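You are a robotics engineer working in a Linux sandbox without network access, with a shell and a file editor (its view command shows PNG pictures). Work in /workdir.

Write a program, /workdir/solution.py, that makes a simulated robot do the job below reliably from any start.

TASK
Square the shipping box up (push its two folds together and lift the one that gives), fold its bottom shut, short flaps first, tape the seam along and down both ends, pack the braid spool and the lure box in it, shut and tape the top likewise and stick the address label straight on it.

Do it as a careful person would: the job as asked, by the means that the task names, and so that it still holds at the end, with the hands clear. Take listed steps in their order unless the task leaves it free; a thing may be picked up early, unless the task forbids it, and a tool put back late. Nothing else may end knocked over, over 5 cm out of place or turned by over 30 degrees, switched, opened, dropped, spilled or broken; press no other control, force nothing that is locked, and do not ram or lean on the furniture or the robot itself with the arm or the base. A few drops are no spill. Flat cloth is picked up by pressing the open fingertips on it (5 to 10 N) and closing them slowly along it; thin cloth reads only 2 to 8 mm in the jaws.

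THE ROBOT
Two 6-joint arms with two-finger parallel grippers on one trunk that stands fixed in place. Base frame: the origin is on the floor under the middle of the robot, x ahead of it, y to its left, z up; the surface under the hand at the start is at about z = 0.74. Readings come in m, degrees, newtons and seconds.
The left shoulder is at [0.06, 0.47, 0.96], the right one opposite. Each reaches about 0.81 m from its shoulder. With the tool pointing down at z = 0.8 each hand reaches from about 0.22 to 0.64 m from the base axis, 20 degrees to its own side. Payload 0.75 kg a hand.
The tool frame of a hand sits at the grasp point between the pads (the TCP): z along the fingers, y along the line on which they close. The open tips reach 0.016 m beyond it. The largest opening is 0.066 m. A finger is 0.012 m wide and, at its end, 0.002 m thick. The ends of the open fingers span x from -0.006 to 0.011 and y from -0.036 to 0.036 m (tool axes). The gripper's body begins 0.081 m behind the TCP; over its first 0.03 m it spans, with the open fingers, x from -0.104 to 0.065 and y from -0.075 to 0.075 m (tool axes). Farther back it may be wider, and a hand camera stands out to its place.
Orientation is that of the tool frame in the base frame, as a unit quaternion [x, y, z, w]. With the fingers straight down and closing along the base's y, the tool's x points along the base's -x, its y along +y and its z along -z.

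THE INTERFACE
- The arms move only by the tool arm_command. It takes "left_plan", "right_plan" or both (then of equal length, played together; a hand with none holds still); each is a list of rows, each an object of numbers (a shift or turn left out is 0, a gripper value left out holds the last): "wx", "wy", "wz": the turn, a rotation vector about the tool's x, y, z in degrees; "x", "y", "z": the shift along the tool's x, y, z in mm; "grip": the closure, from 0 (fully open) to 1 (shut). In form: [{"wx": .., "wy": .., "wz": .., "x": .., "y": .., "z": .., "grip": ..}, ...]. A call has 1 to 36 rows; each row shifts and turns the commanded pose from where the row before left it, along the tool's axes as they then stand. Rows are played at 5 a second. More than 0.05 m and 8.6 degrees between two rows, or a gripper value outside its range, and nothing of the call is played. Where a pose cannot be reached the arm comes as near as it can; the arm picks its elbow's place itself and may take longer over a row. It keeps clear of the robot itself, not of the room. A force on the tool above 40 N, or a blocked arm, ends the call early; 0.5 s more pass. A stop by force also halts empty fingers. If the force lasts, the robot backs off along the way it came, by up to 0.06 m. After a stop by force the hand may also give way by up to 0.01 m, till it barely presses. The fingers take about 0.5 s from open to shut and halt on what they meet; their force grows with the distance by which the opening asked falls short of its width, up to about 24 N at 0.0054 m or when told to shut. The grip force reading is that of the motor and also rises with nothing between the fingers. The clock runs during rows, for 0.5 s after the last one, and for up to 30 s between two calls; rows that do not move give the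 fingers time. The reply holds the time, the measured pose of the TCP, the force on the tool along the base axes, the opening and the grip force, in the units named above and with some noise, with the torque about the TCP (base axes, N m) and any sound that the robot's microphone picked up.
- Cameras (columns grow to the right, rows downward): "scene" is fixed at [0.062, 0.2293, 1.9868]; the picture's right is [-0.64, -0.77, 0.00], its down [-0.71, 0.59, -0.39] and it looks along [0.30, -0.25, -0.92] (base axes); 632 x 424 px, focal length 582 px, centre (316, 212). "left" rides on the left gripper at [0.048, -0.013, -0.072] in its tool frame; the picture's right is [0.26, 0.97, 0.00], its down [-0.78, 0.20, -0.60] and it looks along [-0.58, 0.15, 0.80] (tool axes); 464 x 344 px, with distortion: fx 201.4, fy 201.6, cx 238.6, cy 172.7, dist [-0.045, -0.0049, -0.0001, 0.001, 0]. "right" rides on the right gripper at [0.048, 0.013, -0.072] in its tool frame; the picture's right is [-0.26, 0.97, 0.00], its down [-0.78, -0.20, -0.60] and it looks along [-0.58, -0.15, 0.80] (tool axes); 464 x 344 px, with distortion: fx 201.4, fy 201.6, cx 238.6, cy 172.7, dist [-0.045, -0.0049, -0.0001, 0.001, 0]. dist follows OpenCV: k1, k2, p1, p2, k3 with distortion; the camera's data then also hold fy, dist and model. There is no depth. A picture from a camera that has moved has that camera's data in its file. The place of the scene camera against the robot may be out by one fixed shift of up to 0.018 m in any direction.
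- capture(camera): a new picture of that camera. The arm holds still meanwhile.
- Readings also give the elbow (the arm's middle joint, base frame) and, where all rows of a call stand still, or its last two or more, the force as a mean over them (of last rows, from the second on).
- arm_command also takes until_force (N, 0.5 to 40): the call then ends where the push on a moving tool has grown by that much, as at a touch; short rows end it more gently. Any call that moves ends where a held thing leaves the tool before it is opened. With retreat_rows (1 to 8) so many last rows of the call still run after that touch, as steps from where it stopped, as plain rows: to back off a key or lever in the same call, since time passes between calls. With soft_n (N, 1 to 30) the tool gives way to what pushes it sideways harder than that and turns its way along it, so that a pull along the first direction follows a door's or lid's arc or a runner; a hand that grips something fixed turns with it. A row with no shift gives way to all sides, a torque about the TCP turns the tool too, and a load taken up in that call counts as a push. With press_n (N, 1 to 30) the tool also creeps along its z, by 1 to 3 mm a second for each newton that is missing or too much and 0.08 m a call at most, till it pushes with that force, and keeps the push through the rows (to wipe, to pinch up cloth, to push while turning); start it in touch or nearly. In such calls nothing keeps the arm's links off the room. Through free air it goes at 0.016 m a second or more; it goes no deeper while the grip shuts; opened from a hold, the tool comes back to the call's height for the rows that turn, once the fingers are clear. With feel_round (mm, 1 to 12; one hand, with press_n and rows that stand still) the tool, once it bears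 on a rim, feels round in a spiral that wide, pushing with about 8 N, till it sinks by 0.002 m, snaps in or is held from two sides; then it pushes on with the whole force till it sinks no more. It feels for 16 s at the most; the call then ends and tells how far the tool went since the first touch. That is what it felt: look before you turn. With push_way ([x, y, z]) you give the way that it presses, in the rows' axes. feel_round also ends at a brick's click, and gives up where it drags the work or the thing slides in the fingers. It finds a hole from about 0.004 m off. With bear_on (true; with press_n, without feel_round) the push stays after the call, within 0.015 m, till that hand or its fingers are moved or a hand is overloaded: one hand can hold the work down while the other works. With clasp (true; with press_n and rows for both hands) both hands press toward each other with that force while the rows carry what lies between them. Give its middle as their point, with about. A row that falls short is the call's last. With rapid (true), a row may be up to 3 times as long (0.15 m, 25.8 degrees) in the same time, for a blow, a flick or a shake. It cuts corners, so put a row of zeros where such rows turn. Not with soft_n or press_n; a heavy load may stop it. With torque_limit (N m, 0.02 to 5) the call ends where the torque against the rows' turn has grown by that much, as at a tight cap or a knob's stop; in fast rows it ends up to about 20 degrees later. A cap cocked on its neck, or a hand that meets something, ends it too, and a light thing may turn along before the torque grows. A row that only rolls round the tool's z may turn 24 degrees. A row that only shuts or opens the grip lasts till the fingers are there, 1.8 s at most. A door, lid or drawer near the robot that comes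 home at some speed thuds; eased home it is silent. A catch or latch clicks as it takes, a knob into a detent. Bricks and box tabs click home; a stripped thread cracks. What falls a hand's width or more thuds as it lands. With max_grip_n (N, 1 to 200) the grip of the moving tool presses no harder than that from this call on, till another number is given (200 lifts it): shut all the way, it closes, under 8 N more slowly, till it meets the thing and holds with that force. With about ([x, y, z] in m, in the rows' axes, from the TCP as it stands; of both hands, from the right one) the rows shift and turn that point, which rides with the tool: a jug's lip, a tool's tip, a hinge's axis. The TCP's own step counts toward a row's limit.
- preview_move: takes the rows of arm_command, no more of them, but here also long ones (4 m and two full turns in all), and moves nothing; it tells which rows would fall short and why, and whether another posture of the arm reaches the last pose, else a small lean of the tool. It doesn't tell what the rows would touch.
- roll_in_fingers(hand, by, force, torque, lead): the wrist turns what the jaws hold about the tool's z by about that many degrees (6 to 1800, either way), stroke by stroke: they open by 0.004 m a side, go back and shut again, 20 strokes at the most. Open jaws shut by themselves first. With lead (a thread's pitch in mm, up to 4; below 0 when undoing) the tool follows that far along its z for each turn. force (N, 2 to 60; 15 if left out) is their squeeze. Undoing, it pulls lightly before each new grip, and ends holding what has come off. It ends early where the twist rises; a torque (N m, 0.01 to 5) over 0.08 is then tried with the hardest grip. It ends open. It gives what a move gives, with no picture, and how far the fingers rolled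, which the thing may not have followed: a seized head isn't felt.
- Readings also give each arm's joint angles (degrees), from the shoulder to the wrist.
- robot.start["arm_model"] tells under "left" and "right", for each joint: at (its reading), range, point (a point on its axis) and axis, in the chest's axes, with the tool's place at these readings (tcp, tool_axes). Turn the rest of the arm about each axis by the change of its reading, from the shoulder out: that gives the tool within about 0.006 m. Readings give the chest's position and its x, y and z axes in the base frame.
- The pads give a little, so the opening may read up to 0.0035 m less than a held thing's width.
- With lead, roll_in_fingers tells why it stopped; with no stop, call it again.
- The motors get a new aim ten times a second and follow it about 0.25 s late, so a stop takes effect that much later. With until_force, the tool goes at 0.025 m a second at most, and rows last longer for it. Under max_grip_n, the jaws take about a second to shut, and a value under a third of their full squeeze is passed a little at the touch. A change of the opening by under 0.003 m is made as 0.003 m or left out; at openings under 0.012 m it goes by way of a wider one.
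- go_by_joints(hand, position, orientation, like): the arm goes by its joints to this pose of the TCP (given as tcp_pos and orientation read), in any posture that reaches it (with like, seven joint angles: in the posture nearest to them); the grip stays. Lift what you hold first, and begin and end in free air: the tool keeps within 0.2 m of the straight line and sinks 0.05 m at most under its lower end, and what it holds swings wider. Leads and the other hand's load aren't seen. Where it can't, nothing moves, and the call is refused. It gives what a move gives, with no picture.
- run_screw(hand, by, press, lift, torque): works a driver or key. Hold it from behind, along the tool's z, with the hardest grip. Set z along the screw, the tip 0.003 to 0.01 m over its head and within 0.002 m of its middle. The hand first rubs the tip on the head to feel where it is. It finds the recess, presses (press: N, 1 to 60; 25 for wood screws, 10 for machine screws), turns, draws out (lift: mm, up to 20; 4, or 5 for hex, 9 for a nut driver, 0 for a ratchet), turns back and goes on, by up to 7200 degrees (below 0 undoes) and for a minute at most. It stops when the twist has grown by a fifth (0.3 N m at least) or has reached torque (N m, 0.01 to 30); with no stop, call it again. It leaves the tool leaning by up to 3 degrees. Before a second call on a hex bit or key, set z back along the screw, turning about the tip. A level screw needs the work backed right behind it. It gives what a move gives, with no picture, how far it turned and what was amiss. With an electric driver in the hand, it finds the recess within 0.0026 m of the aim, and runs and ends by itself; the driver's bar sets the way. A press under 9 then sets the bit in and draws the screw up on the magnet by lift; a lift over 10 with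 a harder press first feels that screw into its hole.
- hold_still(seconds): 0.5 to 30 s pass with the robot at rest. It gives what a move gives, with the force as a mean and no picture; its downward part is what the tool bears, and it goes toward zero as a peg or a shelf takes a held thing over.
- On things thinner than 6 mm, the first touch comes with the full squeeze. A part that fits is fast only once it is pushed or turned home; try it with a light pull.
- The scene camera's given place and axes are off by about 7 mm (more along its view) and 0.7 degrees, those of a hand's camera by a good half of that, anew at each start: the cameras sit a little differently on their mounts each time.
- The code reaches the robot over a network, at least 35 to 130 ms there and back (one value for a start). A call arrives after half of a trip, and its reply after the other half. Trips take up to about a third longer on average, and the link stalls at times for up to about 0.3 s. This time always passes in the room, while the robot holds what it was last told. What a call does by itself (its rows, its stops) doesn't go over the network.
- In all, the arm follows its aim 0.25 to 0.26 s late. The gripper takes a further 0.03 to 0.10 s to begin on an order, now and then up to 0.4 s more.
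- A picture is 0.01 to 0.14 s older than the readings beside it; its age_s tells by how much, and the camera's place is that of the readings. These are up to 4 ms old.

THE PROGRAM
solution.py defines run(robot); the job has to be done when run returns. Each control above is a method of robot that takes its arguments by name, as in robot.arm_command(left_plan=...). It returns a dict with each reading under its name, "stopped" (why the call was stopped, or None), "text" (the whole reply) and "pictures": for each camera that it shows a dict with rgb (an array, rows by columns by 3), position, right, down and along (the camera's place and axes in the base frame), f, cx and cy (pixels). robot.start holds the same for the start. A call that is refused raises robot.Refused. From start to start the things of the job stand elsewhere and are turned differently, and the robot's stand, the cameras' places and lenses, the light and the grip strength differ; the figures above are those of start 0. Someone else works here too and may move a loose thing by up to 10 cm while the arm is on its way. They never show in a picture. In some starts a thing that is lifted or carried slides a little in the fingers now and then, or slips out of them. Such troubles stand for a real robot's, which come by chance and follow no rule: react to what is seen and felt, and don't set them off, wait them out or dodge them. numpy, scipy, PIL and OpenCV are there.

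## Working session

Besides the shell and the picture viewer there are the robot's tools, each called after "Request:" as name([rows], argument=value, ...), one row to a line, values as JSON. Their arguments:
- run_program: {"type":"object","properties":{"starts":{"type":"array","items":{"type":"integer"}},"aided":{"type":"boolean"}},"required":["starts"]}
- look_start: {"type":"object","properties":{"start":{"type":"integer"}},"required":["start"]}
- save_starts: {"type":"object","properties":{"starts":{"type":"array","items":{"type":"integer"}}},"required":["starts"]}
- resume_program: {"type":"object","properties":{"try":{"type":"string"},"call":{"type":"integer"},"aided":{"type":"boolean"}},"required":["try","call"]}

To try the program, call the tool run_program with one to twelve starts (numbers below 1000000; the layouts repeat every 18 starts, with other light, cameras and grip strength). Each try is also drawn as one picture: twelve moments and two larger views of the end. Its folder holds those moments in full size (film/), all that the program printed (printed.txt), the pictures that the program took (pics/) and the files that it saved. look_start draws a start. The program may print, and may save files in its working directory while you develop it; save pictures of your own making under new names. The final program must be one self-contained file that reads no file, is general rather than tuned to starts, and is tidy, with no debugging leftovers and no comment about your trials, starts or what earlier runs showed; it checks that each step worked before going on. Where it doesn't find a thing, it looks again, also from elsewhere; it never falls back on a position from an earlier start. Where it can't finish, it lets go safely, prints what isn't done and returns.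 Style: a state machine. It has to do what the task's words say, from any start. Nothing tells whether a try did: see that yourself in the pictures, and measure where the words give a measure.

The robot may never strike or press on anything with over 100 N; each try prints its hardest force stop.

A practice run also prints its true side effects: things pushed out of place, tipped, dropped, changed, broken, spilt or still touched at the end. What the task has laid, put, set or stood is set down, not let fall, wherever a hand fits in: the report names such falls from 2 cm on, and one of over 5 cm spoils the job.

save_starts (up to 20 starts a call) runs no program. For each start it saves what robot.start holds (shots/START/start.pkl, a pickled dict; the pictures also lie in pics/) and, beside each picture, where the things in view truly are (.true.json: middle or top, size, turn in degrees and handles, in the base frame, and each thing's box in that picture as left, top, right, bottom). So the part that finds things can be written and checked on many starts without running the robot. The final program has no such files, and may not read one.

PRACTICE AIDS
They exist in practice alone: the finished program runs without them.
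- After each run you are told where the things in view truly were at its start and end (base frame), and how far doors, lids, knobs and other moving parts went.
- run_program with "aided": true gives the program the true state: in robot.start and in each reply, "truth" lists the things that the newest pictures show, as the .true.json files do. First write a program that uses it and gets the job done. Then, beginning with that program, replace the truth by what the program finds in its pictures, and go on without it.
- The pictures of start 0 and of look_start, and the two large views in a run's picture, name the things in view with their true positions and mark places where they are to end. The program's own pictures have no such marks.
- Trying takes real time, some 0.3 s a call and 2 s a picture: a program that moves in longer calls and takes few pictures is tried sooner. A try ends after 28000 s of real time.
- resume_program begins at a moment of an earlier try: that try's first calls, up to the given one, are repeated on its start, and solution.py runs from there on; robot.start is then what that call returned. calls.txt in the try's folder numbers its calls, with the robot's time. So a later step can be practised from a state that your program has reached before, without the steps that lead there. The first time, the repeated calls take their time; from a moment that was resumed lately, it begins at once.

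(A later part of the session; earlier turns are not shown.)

```bash
cd /workdir && cat src/b_see.py | head -c 29500
```

```text
# ------------------------------------------------------------------------------------ vision

CARD_HUE = V(0.17, -0.29)  # the logarithms of the card's red and blue against its green


class Picture:
    """An undistorted, white-balanced picture with its camera's pose and maps of its colours."""

    def __init__(self, camera, data, tint=None):
        self.camera, self.f, self.centre = camera, float(data['f']), V(data['cx'], data['cy'])
        rgb = np.asarray(data['rgb'])
        if data.get('dist') is not None:
            def lens(fy):
                return np.array([[self.f, 0, data['cx']], [0, fy, data['cy']], [0, 0, 1]])
            rgb = cv2.undistort(rgb, lens(data.get('fy', self.f)), np.array(data['dist'], float), None, lens(self.f))
        self.size = V(rgb.shape[1], rgb.shape[0])
        u, _, vt = np.linalg.svd(np.column_stack([data['right'], data['down'], data['along']]))
        self.pose = np.array(data['position'], float), u @ vt
        smooth = cv2.GaussianBlur(rgb.astype('f4'), (0, 0), 0.7)
        self.tint = self.grey_tint(smooth) if tint is None else tint
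        balanced, clipped = smooth * self.tint, np.clip((smooth - 240) / 12, 0, 1)
        self.rgb = balanced + clipped * (balanced.max(2, keepdims=True) - balanced)
        self.screens, self.maps = None, {}

    @staticmethod
    def grey_tint(rgb):
        """The gains that undo the colour cast under which a picture of the box shows the most grey and card."""
        pixels = rgb[::4, ::4].reshape(-1, 3)
        pixels = pixels[(pixels.min(1) > 50) & (pixels.max(1) < 245)]
        hues = np.log(pixels[:, [0, 2]] / pixels[:, [1]])

        def like(hue, within):
            return np.linalg.norm(hues - hue, axis=1) < within
        cast = max(itertools.product(np.linspace(-0.6, 0.6, 25), repeat=2),
                   key=lambda cast: like(cast, 0.06).sum() * math.sqrt(like(cast + CARD_HUE, 0.1).sum() + 10))
        for within in (0.22, 0.12, 0.06):
            if like(cast, within).any():
                cast = np.median(hues[like(cast, within)], 0)
        return np.exp(-V(cast[0], 0, cast[1])).astype('f4')

    def colour(self, name):
        """How much each pixel is of a colour, from 0 to 1."""
        if name not in self.maps:
            r, g, b = cv2.split(self.rgb)
            warm, red = (r - b) / (r + b + 14), (r - g) / (r + g + 14)
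            self.maps[name] = np.clip({
                'warm': lambda: warm,
                'card': lambda: warm / 0.2 * (r > g),
                'orange': lambda: np.minimum((red - 0.08) / 0.1, (g - b) / (np.abs(r - b) + 10) * 8 - 0.5),
                'tape': lambda: np.minimum((warm - 0.27) / 0.2, (g - b) / (np.abs(r - b) + 10) * 8 - 1),
                'red': lambda: np.minimum(red / 0.25, 2 - (g - b) / (np.abs(r - b) + 10) * 7),
                'white': lambda: np.minimum(np.minimum(b, r) / 200, 1.15 - warm / 0.18),
            }[name](), 0, 1).astype('f4')
        return self.maps[name]

    def sample(self, image, pixels):
        flat = np.nan_to_num(pixels).reshape(-1, 2).astype('f4')
        flat = np.pad(flat, ((0, -len(flat) % 1024), (0, 0))).reshape(-1, 1024, 2)
        if not len(flat):
            return np.zeros(pixels.shape[:-1] + image.shape[2:])
        values = cv2.remap(image, flat, None, cv2.INTER_LINEAR, borderMode=cv2.BORDER_REPLICATE)
        return values.reshape(-1, *image.shape[2:])[:pixels.size // 2].reshape(pixels.shape[:-1] + image.shape[2:])

    def depth(self, points):
        return (points - self.pose[0]) @ self.pose[1][:, 2]

    def project(self, points):
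        local = (points - self.pose[0]) @ self.pose[1]
        return self.centre + self.f * local[..., :2] / np.maximum(local[..., 2:], 1e-3)

    def inside(self, pixels):
        return ((pixels > 4) & (pixels < self.size - 5)).all(-1)

    def hits(self, pixels, solids):
        """The depth of the nearest block behind each pixel, inf where there is none."""
        middles, axes, halves = solids
        rays = np.column_stack([(pixels - self.centre) / self.f, np.ones(len(pixels))]) @ self.pose[1].T
        start = np.einsum('bi,bij->bj', self.pose[0] - middles, axes)[:, None]
        way = rays @ axes
        way = np.where(np.abs(way) < 1e-9, 1e-9, way)
        t0, t1 = (-halves[:, None] - start) / way, (halves[:, None] - start) / way
        near, far = np.minimum(t0, t1).max(2), np.maximum(t0, t1).min(2)
        return np.where((near <= far) & (far > 0), near, np.inf).min(0)

    def shows(self, points):
        """Which points lie in the picture and are not hidden by the robot."""
        pixels, depth = self.project(points), self.depth(points)
        return self.inside(pixels) & (depth > 0.03) & (self.hits(pixels, self.screens) > depth - 0.002)

    def hidden(self):
        """A map of the pixels that the robot covers."""
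        if 'hidden' not in self.maps:
            columns, rows = np.meshgrid(np.arange(3, self.size[0], 6), np.arange(3, self.size[1], 6))
            covered = np.isfinite(self.hits(np.column_stack([columns.ravel(), rows.ravel()]), self.screens))
            self.maps['hidden'] = cv2.resize(covered.reshape(rows.shape).astype('f4'), self.rgb.shape[1::-1])
        return self.maps['hidden']

    def edges(self, colour, pixels, normals, reach):
        """Where the colour ends along each normal, and whether it ends there clearly."""
        offsets = np.arange(-reach - 3, reach + 3.1, 0.5)
        values = self.sample(self.colour(colour), pixels[:, None] + offsets[:, None] * normals[:, None])
        total = np.cumsum(np.pad(values, ((0, 0), (1, 0))), 1)
        drop = (2 * total[:, 6:-6] - total[:, :-12] - total[:, 12:]) / 6
        offsets = offsets[5:-6] + 0.25
        rows = np.arange(len(pixels))
        best = np.clip(np.argmax(drop - 0.25 * (offsets / reach) ** 2, 1), 1, len(offsets) - 2)
        before, peak, after = (drop[rows, best + k] for k in (-1, 0, 1))
        fine = np.clip(0.5 * (before - after) / np.minimum(before - 2 * peak + after, -1e-6), -1, 1)
        return pixels + (offsets[best] + 0.5 * fine)[:, None] * normals, peak > 0.3


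class Shape:
    """A thing of one colour. `build` makes its blocks from a vector of values; of the blocks
    named in `discs` only the ellipse in their x-y plane counts."""

    def __init__(self, colour, build, discs=(), pitch=0.012):
        self.colour, self.build, self.discs, self.pitch = colour, build, discs, pitch

    def edge_points(self, solids):
        """Points on all edges: the block of each, its place in that block and the edge's direction."""
        ids, places, ways = [], [], []
        for i, half in enumerate(solids[2]):
            if i in self.discs:
                angles = np.linspace(0, 2 * math.pi, 32, endpoint=False)
                ring = np.column_stack([np.cos(angles), np.sin(angles), 0 * angles])
                found = [(ring * half, np.cross(Z, ring))]
            else:
                found = []
                for axis, s1, s2 in itertools.product(np.flatnonzero(half > 0.005), (-1, 1), (-1, 1)):
                    t = np.linspace(-1, 1, int(2 * half[axis] / self.pitch) + 3)[1:-1]
                    place = np.roll(np.column_stack([t, 0 * t + s1, 0 * t + s2]), axis, 1)
                    found.append((place * half, np.tile(np.eye(3)[axis], (len(t), 1))))
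            for place, way in found:
                ids += [i] * len(place)
                places.append(place)
                ways.append(way)
        return np.array(ids), np.vstack(places), np.vstack(ways)

    @staticmethod
    def points(solids, ids, places):
        return solids[0][ids] + np.einsum('nij,nj->ni', solids[1][ids], places)

    def outline(self, picture, values, whole=False):
        """The points of the outline that a picture shows (or all), with their pixels and outward normals."""
        solids = self.build(values)
        ids, places, ways = self.edge_points(solids)
        points = self.points(solids, ids, places)
        keep = picture.depth(points) > 0.05 if whole else picture.shows(points)
        ids, places, ways = ids[keep], places[keep], ways[keep]
        pixels = picture.project(self.points(solids, ids, places))
        along = picture.project(self.points(solids, ids, places + 1e-4 * ways)) - pixels
        normals = along[:, ::-1] * V(1, -1) / (np.linalg.norm(along, axis=1, keepdims=True) + 1e-12)
        round_ = np.isin(ids, self.discs)
        inward = picture.project(self.points(solids, ids, places * 0.9)) - pixels
        flat = tuple(np.delete(column, self.discs, 0) for column in solids)

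        def free(distance):
            if not len(flat[0]):
                return np.ones(len(ids), bool)
            return np.isinf(picture.hits(pixels + distance * normals, flat))
        ahead, behind = free(0.05), free(-0.05)
        normals[np.where(round_, (inward * normals).sum(1) > 0, behind)] *= -1
        keep = free(2) & free(5) & (round_ | ((ahead != behind) & ~free(-2) & ~free(-4)))
        return ids[keep], places[keep], pixels[keep], normals[keep]

    def landmarks(self, picture, values):
        """The points of the outline that lie on an edge in a picture, with that edge's pixels and normals."""
        ids, places, pixels, normals = self.outline(picture, values)
        found, clear = picture.edges(self.colour, pixels, normals, 3)
        return self.points(self.build(values), ids, places)[clear], found[clear], normals[clear]

    def fit(self, pictures, values, spread, reaches=(12, 6, 3, 3), adjust=None, extra=None, also=()):
        """Fits the values to the pictures, each held near its guess by its spread (0 fixes it).

        `adjust` sets the pictures' poses from the values, `extra` adds residuals in pixels, and
        `also` names shapes of other colours that share the values.
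        Gives the values, the share of the outline that lies on an edge, and the values' spreads.
        """
        guess, spread = np.array(values, float), np.array(spread, float)
        free, z = np.flatnonzero(spread), np.zeros(np.count_nonzero(spread))

        def unpack(z):
            x = guess.copy()
            x[free] += z * spread[free]
            if adjust:
                adjust(x)
            return x

        def residuals(z):
            x = unpack(z)
            solids = {shape: shape.build(x) for shape in (self, *also)}
            parts = [((picture.project(self.points(solids[shape], ids, places)) - found) * normals).sum(1)
                     for shape, picture, ids, places, found, normals in matches]
            return np.concatenate(parts + ([extra(x)] if extra else []))

        for reach in reaches:
            x, matches, total = unpack(z), [], 0
            for shape, picture in itertools.product((self, *also), pictures):
                ids, places, pixels, normals = shape.outline(picture, x)
                found, clear = picture.edges(shape.colour, pixels, normals, reach)
                matches.append((shape, picture, ids[clear], places[clear], found[clear], normals[clear]))
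                total += len(ids)
            r = residuals(z)
            J = np.column_stack([(residuals(z + 1e-3 * e) - r) / 1e-3 for e in np.eye(len(z))])
            z0 = z
            for _ in range(5):
                now = r + J @ (z - z0)
                weights = 1 / (1 + (now / (reach / 4)) ** 2) / (0.6 + reach / 8) ** 2
                information = J.T @ (J * weights[:, None]) + np.eye(len(z))
                z = z - np.linalg.solve(information, J.T @ (weights * now) + z)
        share = np.count_nonzero(np.abs(residuals(z)) < 1.5) / max(total, 20)
        left = np.zeros(len(guess))
        left[free] = spread[free] * np.sqrt(np.diag(np.linalg.inv(information)))
        return unpack(z), share, left

    def evidence(self, pictures, values):
        """How well the colour ends at the outline, summed along it; edges that fall together count once."""
        total = 0
        for picture in pictures:
            _, _, pixels, normals = self.outline(picture, values)
            inner, outer = (picture.sample(picture.colour(self.colour), pixels + k * normals) for k in (-4, 4))
            crowd = (np.linalg.norm(pixels[:, None] - pixels, axis=2) < 4).sum(1)
            total += ((inner - outer - 0.35) / crowd).sum()
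        return total

    def search(self, pictures, values, shift, yaw, step=0.008):
        """Tries the thing at places and turns round a guess (values 0, 1 and 3), and gives the best
        one with the contrast across its outline."""
        values = np.array(values, float)
        grid = np.arange(-shift, shift + 1e-6, step)
        moves = np.array([(dx, dy, 0) for dx in grid for dy in grid])
        best = -1, values
        for turned in np.arange(-yaw, yaw + 1e-6, 5):
            x = values.copy()
            x[3] += turned
            score, count = np.zeros(len(moves)), np.zeros(len(moves))
            for picture in pictures:
                ids, places, _, normals = self.outline(picture, x, whole=True)
                some = slice(None, None, len(ids) // 60 + 1)
                points = self.points(self.build(x), ids[some], places[some]) + moves[:, None]
                pixels = picture.project(points)
                across = normals[some] * (0.75 * step * picture.f / np.maximum(picture.depth(points), 0.05))[..., None]
                seen = picture.inside(pixels) & (picture.sample(picture.hidden(), pixels) < 0.5)
                colour = picture.colour(self.colour)
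                drop = picture.sample(colour, pixels - across) - picture.sample(colour, pixels + across)
                score += (drop * seen).sum(1)
                count += seen.sum(1)
            score /= np.maximum(count, 0.7 * count.max() + 10)
            if score.max() > best[0]:
                x[:2] += moves[score.argmax(), :2]
                best = score.max(), x
        return best[1], best[0]


class Thing:
    """A rigid thing, given as parts of one colour each: (colour, blocks, which of them are discs)."""

    def __init__(self, *parts):
        self.parts = parts

    @staticmethod
    def pose(base, x):
        return base[0] + base[1] @ x[:3], base[1] @ turn(Z * x[3]) @ turn((x[4], x[5], 0))

    def shapes(self, base):
        return [Shape(colour, lambda x, slabs=slabs: blocks(slabs, *self.pose(base, x)), discs, 0.006)
                for colour, slabs, discs in self.parts]

    def fit(self, pictures, pose, spread, reaches=(24, 12, 6, 3, 3)):
        """The pose that fits the pictures, and the share of the outline that bears it out."""
        first, *others = self.shapes(pose)
        x, share, _ = first.fit(pictures, np.zeros(6), spread, reaches, also=others)
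        return self.pose(pose, x), share

    def refit(self, pictures, pose):
        """Fits the lying thing, also from either side of its pose, lest one edge be taken for the next."""
        fits = {by: self.fit(pictures, shifted(pose, by * pose[1][:, 0]), (0.01, 0.01, 0, 5, 0, 0))
                for by in (0, -0.012, 0.012)}
        return fits[max(fits, key=lambda by: fits[by][1] - 8 * abs(by))]

    def find(self, pictures, middle, shift, yaw):
        """Seeks the thing as it lies, round a place and within so many degrees."""
        origin = np.zeros(3), np.eye(3)
        x, contrast = self.shapes(origin)[0].search(pictures, np.r_[middle, 0, 0, 0], shift, yaw,
                                                    0.008 if yaw else 0.005)
        pose, share = self.refit(pictures, self.pose(origin, x))
        return pose, share * min(contrast / 0.35, 1)


def prism(middle, radius, half_height, n):
    """Blocks that together make a cylinder."""
    return [(middle, rot(Z, angle), V(radius * cosd(60 / n), radius * sind(90 / n), half_height))
            for angle in np.arange(n) * 180 / n]


def disc(middle, radius):
    return middle, np.eye(3), V(radius, radius, 0)


# The tape gun's frame sits in its handle where that is gripped: x to the nose, z up as it lies.
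ROLLER, NOSE = V(0.19, -0.034, 0.003), V(0.195, 0, -0.029)
HANDLE = slab(-0.107, 0.021, -0.011, 0.011, -0.014, 0.014)
GUN = Thing(('red', [HANDLE, disc(V(0.082, 0.027, 0.027), 0.036)], (1,)),
            ('tape', prism(V(0.082, 0.027, 0.003), 0.053, 0.024, 12) + prism(ROLLER, 0.014, 0.024, 4)
             + [(V(0.1525, 0.006, 0.003), rot(Z, -60.7), V(0.056, 0.0005, 0.024))], ()))
LURE = Thing(('orange', [slab(-0.065, 0.065, -0.0225, 0.0225, 0, 0.035)], ()))
LURE_ON_SIDE = Thing(('orange', [slab(-0.065, 0.065, -0.0175, 0.0175, 0, 0.045)], ()))
SPOOL = Thing(('white', [disc(0.04 * Z, 0.022)], (0,)))
LABEL = Thing(('white', [slab(-0.057, 0.057, -0.038, 0.038, -0.0001, 0.0001)], ()))

# Each thing is sought round a place, within a distance and a turn, and hands keep clear of its bulk.
REGION = {GUN: (V(0.43, -0.49, 0.769), 0.22, 50), LURE: (V(0.38, 0.16, TABLE), 0.25, 90),
          SPOOL: (V(0.38, 0.16, TABLE), 0.25, 0), LABEL: (V(0.57, 0.15, 0.815), 0.2, 40)}
BULK = {GUN: [block for _, slabs, _ in GUN.parts for block in slabs], LURE: LURE.parts[0][1],
        SPOOL: [slab(-0.028, 0.028, -0.028, 0.028, 0, 0.04)],
        LABEL: [slab(-0.057, 0, -0.038, 0.038, -0.03, 0), slab(-0.034, 0.085, -0.06, 0.06, -0.075, 0)]}


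def obstacles(pictures, *things):
    """Groups of blocks round those of the things that the pictures show."""
    found = {thing: thing.find(pictures, *REGION[thing]) for thing in things}
    return [blocks(BULK[thing], *pose) for thing, (pose, share) in found.items() if share > 0.4]


def upturned_gun(hand_view, scene):
    """The pose of the gun's handle, if the red hub of the roll shows on the wrong side of that."""
    (p, G), share = Thing(('red', [HANDLE], ())).find([hand_view, scene], REGION[GUN][0], 0.28, 60)
    usual, wrong = scene.sample(scene.colour('red'),
                                scene.project(p + V((0.082, 0.04, 0.027), (0.082, -0.048, 0.027)) @ G.T))
    return (p, G) if share > 0.5 and wrong > usual + 0.5 else None


FLAT = np.eye(3)
STANDING = np.column_stack([-Z, X, -Y])
FRONT, FAR, BACK, NEAR = range(4)


class Box:
    """The shipping box: the middle of its walls, its axes, its corner angle and its flaps' angles.

    The first four flaps are those of the end that is worked on. Its x runs from that end to the
    other, its y along the front wall, its z toward the back wall.
    """

    def __init__(self, middle, axes, corner=90.0, flaps=np.zeros(8)):
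        self.middle, self.axes, self.corner, self.flaps = np.array(middle, float), axes, corner, np.array(flaps, float)

    def values(self):
        return np.r_[self.middle, 0, 0, 0, self.corner, self.flaps]

    def changed(self, x):
        box = Box(x[:3], turn((x[4], x[5], 0)) @ rot(Z, x[3]) @ self.axes, x[6], x[7:15])
        box.middle[2] += self.axes[2] @ (box.side() - self.side()) / 2
        return box

    def opened(self, corner):
        """The box with another corner angle and its front wall where it is."""
        box = self.moved(self.middle, corner=corner)
        box.middle += self.on_front(0, 0) - box.on_front(0, 0)
        return box

    def moved(self, middle, axes=None, corner=None):
        return Box(middle, self.axes if axes is None else axes, corner or self.corner, self.flaps)

    def toward(self, other, part):
        middle, axes = blend((self.middle, self.axes), (other.middle, other.axes), part)
        return self.moved(middle, axes, self.corner + (other.corner - self.corner) * part)

    def way_to(self, other, shift=0.012, angle=3.0):
        n = max(steps_between((self.middle, self.axes), (other.middle, other.axes), shift, angle),
                math.ceil(abs(other.corner - self.corner) / angle))
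        return [self.toward(other, k / n) for k in range(1, n + 1)]

    def near(self, other, shift, angle):
        return steps_between((self.middle, self.axes), (other.middle, other.axes), shift, angle) == 1

    def shape(self):
        return Shape('card', lambda x: self.changed(x).panels())

    def side(self):
        """From the front wall to the back wall, in the box's axes."""
        return 0.17 * V(0, -cosd(self.corner), sind(self.corner))

    def panels(self):
        a, d = V(0, -0.12, 0) - self.side() / 2, V(0, 0.12, 0) - self.side() / 2
        ring, slabs = [a, d, -a, -d, a], []
        for wall in range(4):
            length = (0.24, 0.17)[wall % 2]
            along = (ring[wall + 1] - ring[wall]) / length
            inward = V(0, -along[2], along[1])
            middle = (ring[wall] + ring[wall + 1]) / 2 - 0.002 * inward
            slabs.append((middle, np.array([X, along, inward]).T, (0.0505, length / 2, 0.002)))
            for end, up in ((0, -X), (4, X)):
                c, s = cosd(self.flaps[end + wall]), sind(self.flaps[end + wall])
                out = c * up + s * inward
                slabs.append((middle + (0.051, 0.047)[wall % 2] * up + 0.0425 * out,
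                              np.array([out, along, c * inward - s * up]).T, (0.0425, length / 2 - 0.003, 0.002)))
        return blocks(slabs, self.middle, self.axes)

    def yaw(self):
        return heading(self.axes[:, 1])

    def rim(self):
        """Of the standing box: the middle of its upper rim, and axes along the seam, to the front and up."""
        return self.middle + 0.051 * Z, rot(Z, self.yaw())

    def on_front(self, x, y, z=0.0):
        """A point from the middle of the front wall's inner face."""
        return self.middle + self.axes @ (V(x, y, z) - self.side() / 2)

    def on_back(self, x, y, z=0.0):
        """A point from the middle of the back wall's inner face."""
        return self.middle + self.axes @ (V(x, y, z) + self.side() / 2)


def by_seam(box, picture):
    """The shut box, moved and turned onto the dark gap between its flaps if a picture shows that."""
    m, S = box.rim()
    yaws, across, along = np.arange(-7, 7, 0.25), np.arange(-0.025, 0.025, 0.00025), np.arange(-0.025, 0.07, 0.003)
    aside = across[:, None] + np.radians(yaws)[:, None, None] * along
    points = m + 0.002 * Z + along[:, None] * S[:, 0] + aside[..., None] * S[:, 1]
    light = picture.sample(picture.rgb.sum(2), picture.project(points)) + 40
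    dips = np.median(np.minimum(light[:, :-24], light[:, 24:]) / light[:, 12:-12], axis=2)
    i, j = np.unravel_index(dips.argmax(), dips.shape)
    if dips.max() < 1.03:
        return box
    return box.moved(box.middle + across[j + 12] * S[:, 1], rot(Z, yaws[i]) @ box.axes)


def tape_shown(pictures, rim, along, down):
    """Whether a picture shows tape at a place on the seam, or so far down an end of the box."""
    m, S = rim
    points = m + np.array([(along, across, 0.002 - down) for across in (-0.05, -0.008, 0.008, 0.05)]) @ S.T
    outward = S[:, 0] * np.sign(along) if down else Z
    for picture in pictures:
        ray = picture.pose[0] - points[1]
        if picture.f * (ray @ outward) / (ray @ ray) > 150 and picture.shows(points).all():
            warm = picture.sample(picture.colour('warm'), picture.project(points))
            if warm[1:3].mean() - warm[::3].max() > 0.1 and warm.min() > 0.08:
                return True
    return False


class Eyes:
    """Takes pictures and gives them their true poses."""

    ARM_SPREAD = V(1, 0.5, 0.5, 3, 3, 3, 0.004, 0.004, 0.003, 0.005, 0.005, 0.005, 0.3, 0.3, 0.3)
    SCENE_SPREAD = V(0.012, 0.012, 0.015, 0.7, 0.7, 0.7)
    FINGERTIPS = np.array([(0.0065, -0.033, 0.016), (0.0065, 0.033, 0.016)])

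    def __init__(self, body):
        self.body, self.tints, self.landmarks = body, {}, None
        self.errors = {'scene': np.zeros(6), 'left': np.zeros(15), 'right': np.zeros(15)}

    def take(self, *cameras):
        pictures = []
        for camera in cameras:
            picture = Picture(camera, self.body.call('capture', camera=camera)['pictures'][camera],
                              self.tints.get(camera))
            self.tints[camera], picture.given = picture.tint, picture.pose
            if camera in HANDS:
                p, R = self.body.read_pose(camera)
                picture.q = self.body.read_joints(camera)
                picture.given = R.T @ (picture.pose[0] - p), R.T @ picture.pose[1]
            picture.screens = self.body.outline(camera)
            self.place(picture, self.errors[camera])
            pictures.append(picture)
        return pictures

    @staticmethod
    def place(picture, error):
        """Sets a picture's pose by its camera's errors; for a hand's camera those of its arm come first."""
        p, R = picture.given[0] + error[-6:-3], turn(error[-3:]) @ picture.given[1]
        if picture.camera in HANDS:
            tcp, tool = fk(picture.camera, picture.q + error[:6])[:2]
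            picture.tool = tcp + error[6:9], tool
            p, R = picture.tool[0] + tool @ p, tool @ R
        picture.pose = p, R

    def fingertips(self, pictures):
        """The pixels of the two open fingertips, which stay dark in all pictures of a hand's camera."""
        first = pictures[0]
        light = np.percentile([picture.rgb.max(2) for picture in pictures], 80, axis=0)
        pixels = []
        for side, (u, v) in zip((1, -1), first.project(first.tool[0] + self.FINGERTIPS @ first.tool[1].T).astype(int)):
            window = cv2.resize(light[v - 30:v + 30, u - 30:u + 30], None, fx=4, fy=4)
            rows, columns = np.nonzero(window < 0.5 * (np.percentile(window, 5) + np.percentile(window, 80)))
            tip = np.argmax(side * columns - 1.2 * rows)
            pixels.append((u - 30.4 + columns[tip] / 4, v - 30.4 + rows[tip] / 4))
        return np.array(pixels)

    def calibrate(self, pictures, box):
        """Fits the errors of both arms and all cameras, and the flat box, to pictures of that box."""
        parts = {'scene': slice(15, 21), 'left': slice(21, 36), 'right': slice(36, 51)}
        own = {hand: [picture for picture in pictures if picture.camera == hand] for hand in HANDS}
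        tips = {hand: self.fingertips(own[hand]) for hand in HANDS}

        def adjust(x):
            for picture in pictures:
                self.place(picture, x[parts[picture.camera]])

        def tip_residuals(_):
            views = [own[hand][0] for hand in HANDS]
            return np.tile([view.project(view.tool[0] + self.FINGERTIPS @ view.tool[1].T) - tips[view.camera]
                            for view in views], 6).ravel()

        spread = np.r_[0.02, 0.02, 0, 3, np.zeros(11), self.SCENE_SPREAD, self.ARM_SPREAD, self.ARM_SPREAD]
        x, share, _ = box.shape().fit(pictures, np.r_[box.values(), np.zeros(36)], spread, (32, 24, 16, 8, 4, 3, 3),
                                      adjust, tip_residuals)
        self.errors = {camera: x[part] for camera, part in parts.items()}
        for hand, arm in self.body.arms.items():
            arm.zero, arm.base = self.errors[hand][:6], self.errors[hand][6:9]
        self.landmarks = box.shape().landmarks(pictures[-1], x)
        return box.changed(x), share

    def recalibrate(self, pictures, box, spread):
        """Fits the scene camera's errors anew, to the standing box as well as to what it showed of the flat one."""
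        scene, (points, pixels, normals) = pictures[0], self.landmarks
        x, _, _ = box.shape().fit(pictures, np.r_[box.values(), self.errors['scene']], np.r_[spread, self.SCENE_SPREAD],
                                  (20, 12, 6, 3, 3), lambda x: self.place(scene, x[15:]),
                                  lambda _: ((scene.project(points) - pixels) * normals).sum(1))
        self.errors['scene'] = x[15:]
        return box.changed(x)
```

Request:
run_program(starts=[260,261,262,263,264,265,266,267,268,269,270,271])

```text
start 260: the program ran to its end; ended at 1404 s after 743 calls; force stops 0; side effects: none; picture: runs/155_start260/film.png
truly, at the start (base frame, m): braid spool middle [0.464, 0.036, 0.76], turned 100.0 degrees; shipping box inside top [0.405, -0.14, 0.828], turned -90.0 degrees; lure box middle [0.363, 0.125, 0.757], turned -11.0 degrees; address label middle [0.57, 0.09, 0.815], turned -90.0 degrees; shipping box back bottom flap middle [0.356, -0.31, 0.752], turned to 0.0 degrees (shut 90.0, open 0.0); shipping box front bottom flap middle [0.356, -0.14, 0.742], turned to 0.0 degrees (shut 90.0, open 0.0); shipping box left bottom flap middle [0.36, -0.105, 0.749], turned to 0.0 degrees (shut 90.0, open 0.0); shipping box back wall middle [0.45, -0.31, 0.752], turned to 178.0 degrees (shut 90.0, open 0.0); shipping box left wall middle [0.45, -0.105, 0.749], turned to 2.0 degrees (shut 90.0, open 0.0); label feeder middle [0.596, 0.09, 0.777], turned -90.0 degrees; shipping box back top flap middle [0.544, -0.31, 0.752], turned to 0.0 degrees (shut 90.0, open 0.0); shipping box front top flap middle [0.544, -0.14, 0.742], turned to 0.0 degrees (shut 90.0, open 0.0); shipping box left top flap middle [0.54, -0.105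, 0.749], turned to 0.0 degrees (shut 90.0, open 0.0); red tape gun middle [0.464, -0.541, 0.769], turned 10.0 degrees; black crank grip middle [0.48, 0.435, 0.766], turned -90.0 degrees
truly, at the end (base frame, m): shipping box middle [0.437, -0.029, 0.792], turned -33.0 degrees; address label middle [0.412, -0.07, 0.845], turned -122.0 degrees; black crank grip middle [0.48, 0.435, 0.766], turned -90.0 degrees; flanged drag sleeve middle [0.48, 0.52, 0.759], turned -90.0 degrees; red tape gun middle [0.466, -0.543, 0.769], turned 10.0 degrees; gold cap nut middle [0.55, 0.45, 0.757], turned -90.0 degrees; black drag washer middle [0.55, 0.52, 0.759], turned -90.0 degrees; parts board middle [0.555, 0.535, 0.751], turned -90.0 degrees; crank arm middle [0.623, 0.46, 0.772], turned -180.0 degrees
truly, parts that move: shipping box back bottom flap turns from 90 (shut) to 0 (open) degrees: 0 at the start, -12.5 to 90.3 on the way, 90 at the end; shipping box front bottom flap turns from 90 (shut) to 0 (open) degrees: 0 at the start, -10.7 to 90.3 on the way, 90 at the end; shipping box left bottom flap turns from 90 (shut) to 0 (open) degrees: 0 at the start, 0 to 144.2 on the way, 89.7 at the end; shipping box back wall turns from 90 (shut) to 0 (open) degrees: 178 at the start, 45 to 178 on the way, 91.9 at the end; shipping box left wall turns from 90 (shut) to 0 (open) degrees: 2 at the start, 2 to 135 on the way, 88.1 at the end; shipping box back top flap turns from 90 (shut) to 0 (open) degrees: 0 at the start, -1.2 to 90.3 on the way, 90.1 at the end; shipping box front top flap turns from 90 (shut) to 0 (open) degrees: 0 at the start, -0.2 to 90.3 on the way, 90.3 at the end; shipping box left top flap turns from 90 (shut) to 0 (open) degrees: 0 at the start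, -1.6 to 142.9 on the way, 90 at the end
The box is packed, taped and labelled.

start 261: the program ran to its end; ended at 1095 s after 580 calls; force stops 0; side effects: none; picture: runs/155_start261/film.png
truly, at the start (base frame, m): shipping box middle [0.342, -0.052, 0.742], turned -74.0 degrees; braid spool middle [0.404, 0.209, 0.76], turned 34.0 degrees; shipping box inside top [0.299, -0.065, 0.828], turned -74.0 degrees; lure box middle [0.3, 0.275, 0.757], turned 68.0 degrees; address label middle [0.563, 0.175, 0.815], turned -92.0 degrees; shipping box left bottom flap middle [0.246, -0.044, 0.749], turned to 0.0 degrees (shut 90.0, open 0.0); shipping box front bottom flap middle [0.252, -0.078, 0.742], turned to 0.0 degrees (shut 90.0, open 0.0); shipping box left wall middle [0.332, -0.019, 0.749], turned to 2.0 degrees (shut 90.0, open 0.0); shipping box left top flap middle [0.418, 0.006, 0.749], turned to 0.0 degrees (shut 90.0, open 0.0); shipping box front top flap middle [0.432, -0.026, 0.742], turned to 0.0 degrees (shut 90.0, open 0.0); shipping box back bottom flap middle [0.299, -0.242, 0.752], turned to 0.0 degrees (shut 90.0, open 0.0); shipping box back wall middle [0.389, -0.216, 0.752], turned to 178.0 degrees (shut 90.0, open 0.0); shipping box back top flap middle [0.479, -0.19, 0.752], turned to 0.0 degrees (shut 90.0, open 0.0); label feeder middle [0.589, 0.174, 0.777], turned -92.0 degrees; red tape gun middle [0.417, -0.408, 0.769], turned 4.0 degrees; black crank grip middle [0.43, 0.535, 0.766], turned -90.0 degrees
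truly, at the end (base frame, m): shipping box middle [0.451, -0.024, 0.792], turned -34.0 degrees; address label middle [0.427, -0.064, 0.845], turned -124.0 degrees; black crank grip middle [0.43, 0.535, 0.766], turned -90.0 degrees; red tape gun middle [0.422, -0.42, 0.769], turned -4.0 degrees; gold cap nut middle [0.5, 0.55, 0.757], turned -90.0 degrees; flanged drag sleeve middle [0.43, 0.62, 0.759], turned -90.0 degrees; black drag washer middle [0.5, 0.62, 0.759], turned -90.0 degrees; crank arm middle [0.573, 0.56, 0.772], turned 180.0 degrees; parts board middle [0.505, 0.635, 0.751], turned -90.0 degrees
truly, parts that move: shipping box left bottom flap turns from 90 (shut) to 0 (open) degrees: 0 at the start, 0 to 144.4 on the way, 89.7 at the end; shipping box front bottom flap turns from 90 (shut) to 0 (open) degrees: 0 at the start, -11.1 to 90.3 on the way, 90 at the end; shipping box left wall turns from 90 (shut) to 0 (open) degrees: 2 at the start, 2 to 135 on the way, 88.4 at the end; shipping box left top flap turns from 90 (shut) to 0 (open) degrees: 0 at the start, -1.3 to 143.6 on the way, 90 at the end; shipping box front top flap turns from 90 (shut) to 0 (open) degrees: 0 at the start, 0 to 90.3 on the way, 90.3 at the end; shipping box back bottom flap turns from 90 (shut) to 0 (open) degrees: 0 at the start, -12.5 to 90.3 on the way, 90 at the end; shipping box back wall turns from 90 (shut) to 0 (open) degrees: 178 at the start, 45 to 178 on the way, 91.6 at the end; shipping box back top flap turns from 90 (shut) to 0 (open) degrees: 0 at the start, -1.9 to 90.3 on the way, 90.2 at the end
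The box is packed, taped and labelled.

start 262: the program ran to its end; ended at 1151 s after 593 calls; force stops 0; side effects: none; picture: runs/155_start262/film.png
truly, at the start (base frame, m): braid spool middle [0.368, 0.204, 0.76], turned 61.0 degrees; shipping box inside top [0.335, -0.128, 0.828], turned -81.0 degrees; lure box middle [0.349, 0.106, 0.757], turned -4.0 degrees; address label middle [0.513, 0.147, 0.815], turned -73.0 degrees; shipping box back wall middle [0.405, -0.289, 0.752], turned to 178.0 degrees (shut 90.0, open 0.0); shipping box back top flap middle [0.498, -0.275, 0.752], turned to 0.0 degrees (shut 90.0, open 0.0); shipping box left wall middle [0.374, -0.087, 0.749], turned to 2.0 degrees (shut 90.0, open 0.0); shipping box back bottom flap middle [0.312, -0.304, 0.752], turned to 0.0 degrees (shut 90.0, open 0.0); shipping box front top flap middle [0.472, -0.107, 0.742], turned to 0.0 degrees (shut 90.0, open 0.0); shipping box left top flap middle [0.463, -0.073, 0.749], turned to 0.0 degrees (shut 90.0, open 0.0); shipping box front bottom flap middle [0.287, -0.136, 0.742], turned to 0.0 degrees (shut 90.0, open 0.0); shipping box left bottom flap middle [0.285, -0.1, 0.749], turned to 0.0 degrees (shut 90.0, open 0.0); leaflet middle [0.711, -0.171, 0.873], turned -89.0 degrees; red tape gun middle [0.485, -0.497, 0.769], turned 11.0 degrees; label feeder middle [0.538, 0.154, 0.777], turned -73.0 degrees
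truly, at the end (base frame, m): address label middle [0.412, -0.09, 0.845], turned -122.0 degrees; black crank grip middle [0.43, 0.485, 0.766], turned -90.0 degrees; flanged drag sleeve middle [0.43, 0.57, 0.759], turned -90.0 degrees; gold cap nut middle [0.5, 0.5, 0.757], turned -90.0 degrees; red tape gun middle [0.488, -0.498, 0.769], turned 10.0 degrees; black drag washer middle [0.5, 0.57, 0.759], turned -90.0 degrees; parts board middle [0.505, 0.585, 0.751], turned -90.0 degrees; crank arm middle [0.573, 0.51, 0.772], turned 180.0 degrees; shipping box back wall middle [0.345, -0.195, 0.792], turned to 92.0 degrees (shut 90.0, open 0.0); shipping box back top flap middle [0.368, -0.159, 0.843], turned to 90.1 degrees (shut 90.0, open 0.0); label feeder middle [0.538, 0.154, 0.777], turned -73.0 degrees
truly, parts that move: shipping box back wall turns from 90 (shut) to 0 (open) degrees: 178 at the start, 45 to 178 on the way, 92 at the end; shipping box back top flap turns from 90 (shut) to 0 (open) degrees: 0 at the start, -2 to 90.3 on the way, 90.1 at the end; shipping box left wall turns from 90 (shut) to 0 (open) degrees: 2 at the start, 2 to 135 on the way, 88 at the end; shipping box back bottom flap turns from 90 (shut) to 0 (open) degrees: 0 at the start, -14.1 to 90.3 on the way, 90 at the end; shipping box front top flap turns from 90 (shut) to 0 (open) degrees: 0 at the start, 0 to 90.3 on the way, 90.3 at the end; shipping box left top flap turns from 90 (shut) to 0 (open) degrees: 0 at the start, -1.5 to 143.1 on the way, 90 at the end; shipping box front bottom flap turns from 90 (shut) to 0 (open) degrees: 0 at the start, -11.8 to 90.3 on the way, 90 at the end; shipping box left bottom flap turns from 90 (shut) to 0 (open) degrees: 0 at the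 start, 0 to 144.4 on the way, 89.7 at the end
The box is packed, taped and labelled.

start 263: the program ran to its end; ended at 1202 s after 602 calls; force stops 0; side effects: none; picture: runs/155_start263/film.png
truly, at the start (base frame, m): braid spool middle [0.493, 0.155, 0.76], turned 89.0 degrees; shipping box inside top [0.405, -0.14, 0.828], turned -90.0 degrees; lure box middle [0.323, 0.164, 0.757], turned -91.0 degrees; address label middle [0.57, 0.09, 0.815], turned -90.0 degrees; shipping box left bottom flap middle [0.36, -0.105, 0.749], turned to 0.0 degrees (shut 90.0, open 0.0); shipping box front bottom flap middle [0.356, -0.14, 0.742], turned to 0.0 degrees (shut 90.0, open 0.0); shipping box left wall middle [0.45, -0.105, 0.749], turned to 2.0 degrees (shut 90.0, open 0.0); shipping box back bottom flap middle [0.356, -0.31, 0.752], turned to 0.0 degrees (shut 90.0, open 0.0); shipping box back wall middle [0.45, -0.31, 0.752], turned to 178.0 degrees (shut 90.0, open 0.0); shipping box left top flap middle [0.54, -0.105, 0.749], turned to 0.0 degrees (shut 90.0, open 0.0); shipping box front top flap middle [0.544, -0.14, 0.742], turned to 0.0 degrees (shut 90.0, open 0.0); shipping box back top flap middle [0.544, -0.31, 0.752], turned to 0.0 degrees (shut 90.0, open 0.0); label feeder middle [0.596, 0.09, 0.777], turned -90.0 degrees
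truly, at the end (base frame, m): shipping box middle [0.428, -0.05, 0.792], turned -32.0 degrees; address label middle [0.405, -0.09, 0.845], turned -122.0 degrees; black crank grip middle [0.48, 0.435, 0.766], turned -90.0 degrees; flanged drag sleeve middle [0.48, 0.52, 0.759], turned -90.0 degrees; red tape gun middle [0.466, -0.542, 0.769], turned 10.0 degrees; gold cap nut middle [0.55, 0.45, 0.757], turned -90.0 degrees; black drag washer middle [0.55, 0.52, 0.759], turned -90.0 degrees; parts board middle [0.555, 0.535, 0.751], turned -90.0 degrees; shipping box back wall middle [0.341, -0.201, 0.792], turned to 91.9 degrees (shut 90.0, open 0.0); shipping box back top flap middle [0.363, -0.164, 0.843], turned to 90.0 degrees (shut 90.0, open 0.0); crank arm middle [0.623, 0.46, 0.772], turned 180.0 degrees; shipping box right top flap middle [0.45, -0.168, 0.839], turned to 90.0 degrees (shut 90.0, open 0.0)
truly, parts that move: shipping box left bottom flap turns from 90 (shut) to 0 (open) degrees: 0 at the start, 0 to 144.3 on the way, 89.7 at the end; shipping box front bottom flap turns from 90 (shut) to 0 (open) degrees: 0 at the start, -11.1 to 90.3 on the way, 90 at the end; shipping box left wall turns from 90 (shut) to 0 (open) degrees: 2 at the start, 2 to 134.7 on the way, 88.1 at the end; shipping box back bottom flap turns from 90 (shut) to 0 (open) degrees: 0 at the start, -13 to 90.3 on the way, 90 at the end; shipping box back wall turns from 90 (shut) to 0 (open) degrees: 178 at the start, 45.3 to 178 on the way, 91.9 at the end; shipping box left top flap turns from 90 (shut) to 0 (open) degrees: 0 at the start, -1.6 to 143 on the way, 90 at the end; shipping box front top flap turns from 90 (shut) to 0 (open) degrees: 0 at the start, -3.1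 to 90.3 on the way, 90.3 at the end; shipping box back top flap turns from 90 (shut) to 0 (open) degrees: 0 at the start, -1.5 to 90.3 on the way, 90 at the end
The box is packed, taped and labelled.

start 264: the program ran to its end; ended at 1165 s after 586 calls; force stops 0; side effects: none; picture: runs/155_start264/film.png
truly, at the start (base frame, m): shipping box middle [0.401, -0.121, 0.742], turned -77.0 degrees; braid spool middle [0.388, 0.063, 0.76], turned -5.0 degrees; shipping box inside top [0.357, -0.131, 0.828], turned -77.0 degrees; lure box middle [0.528, 0.182, 0.757], turned -97.0 degrees; address label middle [0.654, 0.146, 0.815], turned -72.0 degrees; shipping box left bottom flap middle [0.305, -0.108, 0.749], turned to 0.0 degrees (shut 90.0, open 0.0); shipping box front bottom flap middle [0.309, -0.143, 0.742], turned to 0.0 degrees (shut 90.0, open 0.0); shipping box left wall middle [0.392, -0.087, 0.749], turned to 2.0 degrees (shut 90.0, open 0.0); shipping box back bottom flap middle [0.349, -0.308, 0.752], turned to 0.0 degrees (shut 90.0, open 0.0); shipping box left top flap middle [0.48, -0.066, 0.749], turned to 0.0 degrees (shut 90.0, open 0.0); shipping box front top flap middle [0.492, -0.099, 0.742], turned to 0.0 degrees (shut 90.0, open 0.0); shipping box back wall middle [0.44, -0.286, 0.752], turned to 178.0 degrees (shut 90.0, open 0.0); shipping box back top flap middle [0.531, -0.265, 0.752], turned to 0.0 degrees (shut 90.0, open 0.0); label feeder middle [0.678, 0.154, 0.777], turned -72.0 degrees; black crank grip middle [0.53, 0.485, 0.766], turned -90.0 degrees; gold cap nut middle [0.6, 0.5, 0.757], turned -90.0 degrees
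truly, at the end (base frame, m): address label middle [0.411, -0.071, 0.845], turned -123.0 degrees; black crank grip middle [0.53, 0.485, 0.766], turned -90.0 degrees; flanged drag sleeve middle [0.53, 0.57, 0.759], turned -90.0 degrees; gold cap nut middle [0.6, 0.5, 0.757], turned -90.0 degrees; black drag washer middle [0.6, 0.57, 0.759], turned -90.0 degrees; shipping box back wall middle [0.341, -0.178, 0.792], turned to 92.0 degrees (shut 90.0, open 0.0)
truly, parts that move: shipping box left bottom flap turns from 90 (shut) to 0 (open) degrees: 0 at the start, 0 to 144.4 on the way, 89.7 at the end; shipping box front bottom flap turns from 90 (shut) to 0 (open) degrees: 0 at the start, -11.2 to 90.3 on the way, 90 at the end; shipping box left wall turns from 90 (shut) to 0 (open) degrees: 2 at the start, 2 to 135 on the way, 88 at the end; shipping box back bottom flap turns from 90 (shut) to 0 (open) degrees: 0 at the start, -12.3 to 90.3 on the way, 90 at the end; shipping box left top flap turns from 90 (shut) to 0 (open) degrees: 0 at the start, -1.5 to 143.1 on the way, 90 at the end; shipping box front top flap turns from 90 (shut) to 0 (open) degrees: 0 at the start, -0.8 to 90.3 on the way, 90.3 at the end; shipping box back wall turns from 90 (shut) to 0 (open) degrees: 178 at the start, 45 to 178 on the way, 92 at the end; shipping box back top flap turns from 90 (shut) to 0 (open) degrees: 0 at the start, -1.6 to 90.3 on the way, 90.1 at the end
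The box is packed, taped and labelled.

start 265: the program ran to its end; ended at 1122 s after 510 calls; force stops 9, the hardest at 55 N; side effects: none; picture: runs/155_start265/film.png
truly, at the start (base frame, m): braid spool middle [0.429, 0.101, 0.76], turned 48.0 degrees; shipping box inside top [0.414, -0.137, 0.828], turned -84.0 degrees; lure box middle [0.316, 0.144, 0.757], turned 75.0 degrees; address label middle [0.55, 0.08, 0.815], turned -87.0 degrees; shipping box left bottom flap middle [0.366, -0.106, 0.749], turned to 0.0 degrees (shut 90.0, open 0.0); shipping box front bottom flap middle [0.365, -0.142, 0.742], turned to 0.0 degrees (shut 90.0, open 0.0); shipping box left wall middle [0.455, -0.097, 0.749], turned to 2.0 degrees (shut 90.0, open 0.0); shipping box back bottom flap middle [0.383, -0.311, 0.752], turned to 0.0 degrees (shut 90.0, open 0.0); label feeder middle [0.576, 0.081, 0.777], turned -87.0 degrees; shipping box back wall middle [0.476, -0.301, 0.752], turned to 178.0 degrees (shut 90.0, open 0.0); shipping box left top flap middle [0.545, -0.088, 0.749], turned to 0.0 degrees (shut 90.0, open 0.0); shipping box front top flap middle [0.552, -0.122, 0.742], turned to 0.0 degrees (shut 90.0, open 0.0); black crank grip middle [0.48, 0.435, 0.766], turned -90.0 degrees; shipping box back top flap middle [0.569, -0.291, 0.752], turned to 0.0 degrees (shut 90.0, open 0.0)
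truly, at the end (base frame, m): shipping box middle [0.367, 0.007, 0.788], turned 5.0 degrees; braid spool middle [0.429, 0.101, 0.76], turned 48.0 degrees; shipping box inside top [0.376, -0.09, 0.78], turned 5.0 degrees; lure box middle [0.316, 0.144, 0.757], turned 75.0 degrees; address label middle [0.55, 0.08, 0.815], turned -87.0 degrees; black crank grip middle [0.48, 0.435, 0.766], turned -90.0 degrees; flanged drag sleeve middle [0.48, 0.52, 0.759], turned -90.0 degrees; gold cap nut middle [0.55, 0.45, 0.757], turned -90.0 degrees; black drag washer middle [0.55, 0.52, 0.759], turned -90.0 degrees; parts board middle [0.555, 0.535, 0.751], turned -90.0 degrees; shipping box front top flap middle [0.364, 0.043, 0.874], turned to 0.7 degrees (shut 90.0, open 0.0); shipping box back top flap middle [0.383, -0.115, 0.941], turned to 0.8 degrees (shut 90.0, open 0.0); shipping box back wall middle [0.387, -0.152, 0.855], turned to 91.7 degrees (shut 90.0, open 0.0); crank arm middle [0.623, 0.46, 0.772], turned -180.0 degrees
truly, parts that move: shipping box left bottom flap turns from 90 (shut) to 0 (open) degrees: 0 at the start, 0 to 143.6 on the way, 89.7 at the end; shipping box front bottom flap turns from 90 (shut) to 0 (open) degrees: 0 at the start, -11.9 to 90.3 on the way, 90 at the end; shipping box left wall turns from 90 (shut) to 0 (open) degrees: 2 at the start, 2 to 135 on the way, 88.3 at the end; shipping box back bottom flap turns from 90 (shut) to 0 (open) degrees: 0 at the start, -12.8 to 90.3 on the way, 90 at the end; shipping box back wall turns from 90 (shut) to 0 (open) degrees: 178 at the start, 45 to 178 on the way, 91.7 at the end; shipping box left top flap turns from 90 (shut) to 0 (open) degrees: 0 at the start, -1.5 to 0 on the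 way, -0.9 at the end; shipping box front top flap turns from 90 (shut) to 0 (open) degrees: 0 at the start, 0 to 7.8 on the way, 0.7 at the end; shipping box back top flap turns from 90 (shut) to 0 (open) degrees: 0 at the start, -1.2 to 4.5 on the way, 0.8 at the end
Trouble in return_gun: stopped in row 6 (right hand): the held thing left the tool; the commanded pose is now the measured one
Trouble in fetch_gun: stopped in row 4 (right hand): the force on the tool passed its limit at 49 N (the readings are from after the stop); the commanded pose is now the measured one
Trouble in turn_over: stopped in row 8 (right hand): the force on the tool passed its limit at 48 N (the readings are from after the stop); the commanded pose is now the measured one
Trouble in turn_over: stopped in row 8 (right hand): the force on the tool passed its limit at 55 N (the readings are from after the stop); the commanded pose is now the measured one
Trouble in turn_over: stopped in row 8 (right hand): the force on the tool passed its limit at 49 N (the readings are from after the stop); the commanded pose is now the measured one
Trouble in turn_over: stopped in row 8 (right hand): the force on the tool passed its limit at 51 N (the readings are from after the stop); the commanded pose is now the measured one
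Trouble in turn_over: stopped in row 8 (right hand): the force on the tool passed its limit at 48 N (the readings are from after the stop); the commanded pose is now the measured one
Trouble in turn_over: stopped in row 10 (right hand): the force on the tool passed its limit at 52 N (the readings are from after the stop); the commanded pose is now the measured one
Trouble in turn_over: stopped in row 10 (right hand): the force on the tool passed its limit at 43 N (the readings are from after the stop); the commanded pose is now the measured one
Trouble in turn_over: stopped in row 9 (right hand): the force on the tool passed its limit at 43 N (the readings are from after the stop); the commanded pose is now the measured one
Not done: pack the box, fold the top shut, tape the top, stick the label on, put the tape gun back

start 266: the program ran to its end; ended at 1117 s after 578 calls; force stops 0; side effects: none; picture: runs/155_start266/film.png
truly, at the start (base frame, m): shipping box middle [0.38, -0.106, 0.742], turned -88.0 degrees; braid spool middle [0.457, 0.135, 0.76], turned -109.0 degrees; shipping box inside top [0.336, -0.108, 0.828], turned -88.0 degrees; lure box middle [0.36, 0.125, 0.757], turned -87.0 degrees; address label middle [0.611, 0.128, 0.815], turned -84.0 degrees; shipping box left bottom flap middle [0.289, -0.074, 0.749], turned to 0.0 degrees (shut 90.0, open 0.0); shipping box left wall middle [0.379, -0.071, 0.749], turned to 2.0 degrees (shut 90.0, open 0.0); shipping box front bottom flap middle [0.286, -0.109, 0.742], turned to 0.0 degrees (shut 90.0, open 0.0); shipping box left top flap middle [0.469, -0.067, 0.749], turned to 0.0 degrees (shut 90.0, open 0.0); shipping box front top flap middle [0.474, -0.102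, 0.742], turned to 0.0 degrees (shut 90.0, open 0.0); shipping box back wall middle [0.386, -0.276, 0.752], turned to 178.0 degrees (shut 90.0, open 0.0); shipping box back bottom flap middle [0.293, -0.279, 0.752], turned to 0.0 degrees (shut 90.0, open 0.0); shipping box back top flap middle [0.48, -0.272, 0.752], turned to 0.0 degrees (shut 90.0, open 0.0); label feeder middle [0.637, 0.131, 0.777], turned -84.0 degrees; black crank grip middle [0.48, 0.485, 0.766], turned -90.0 degrees
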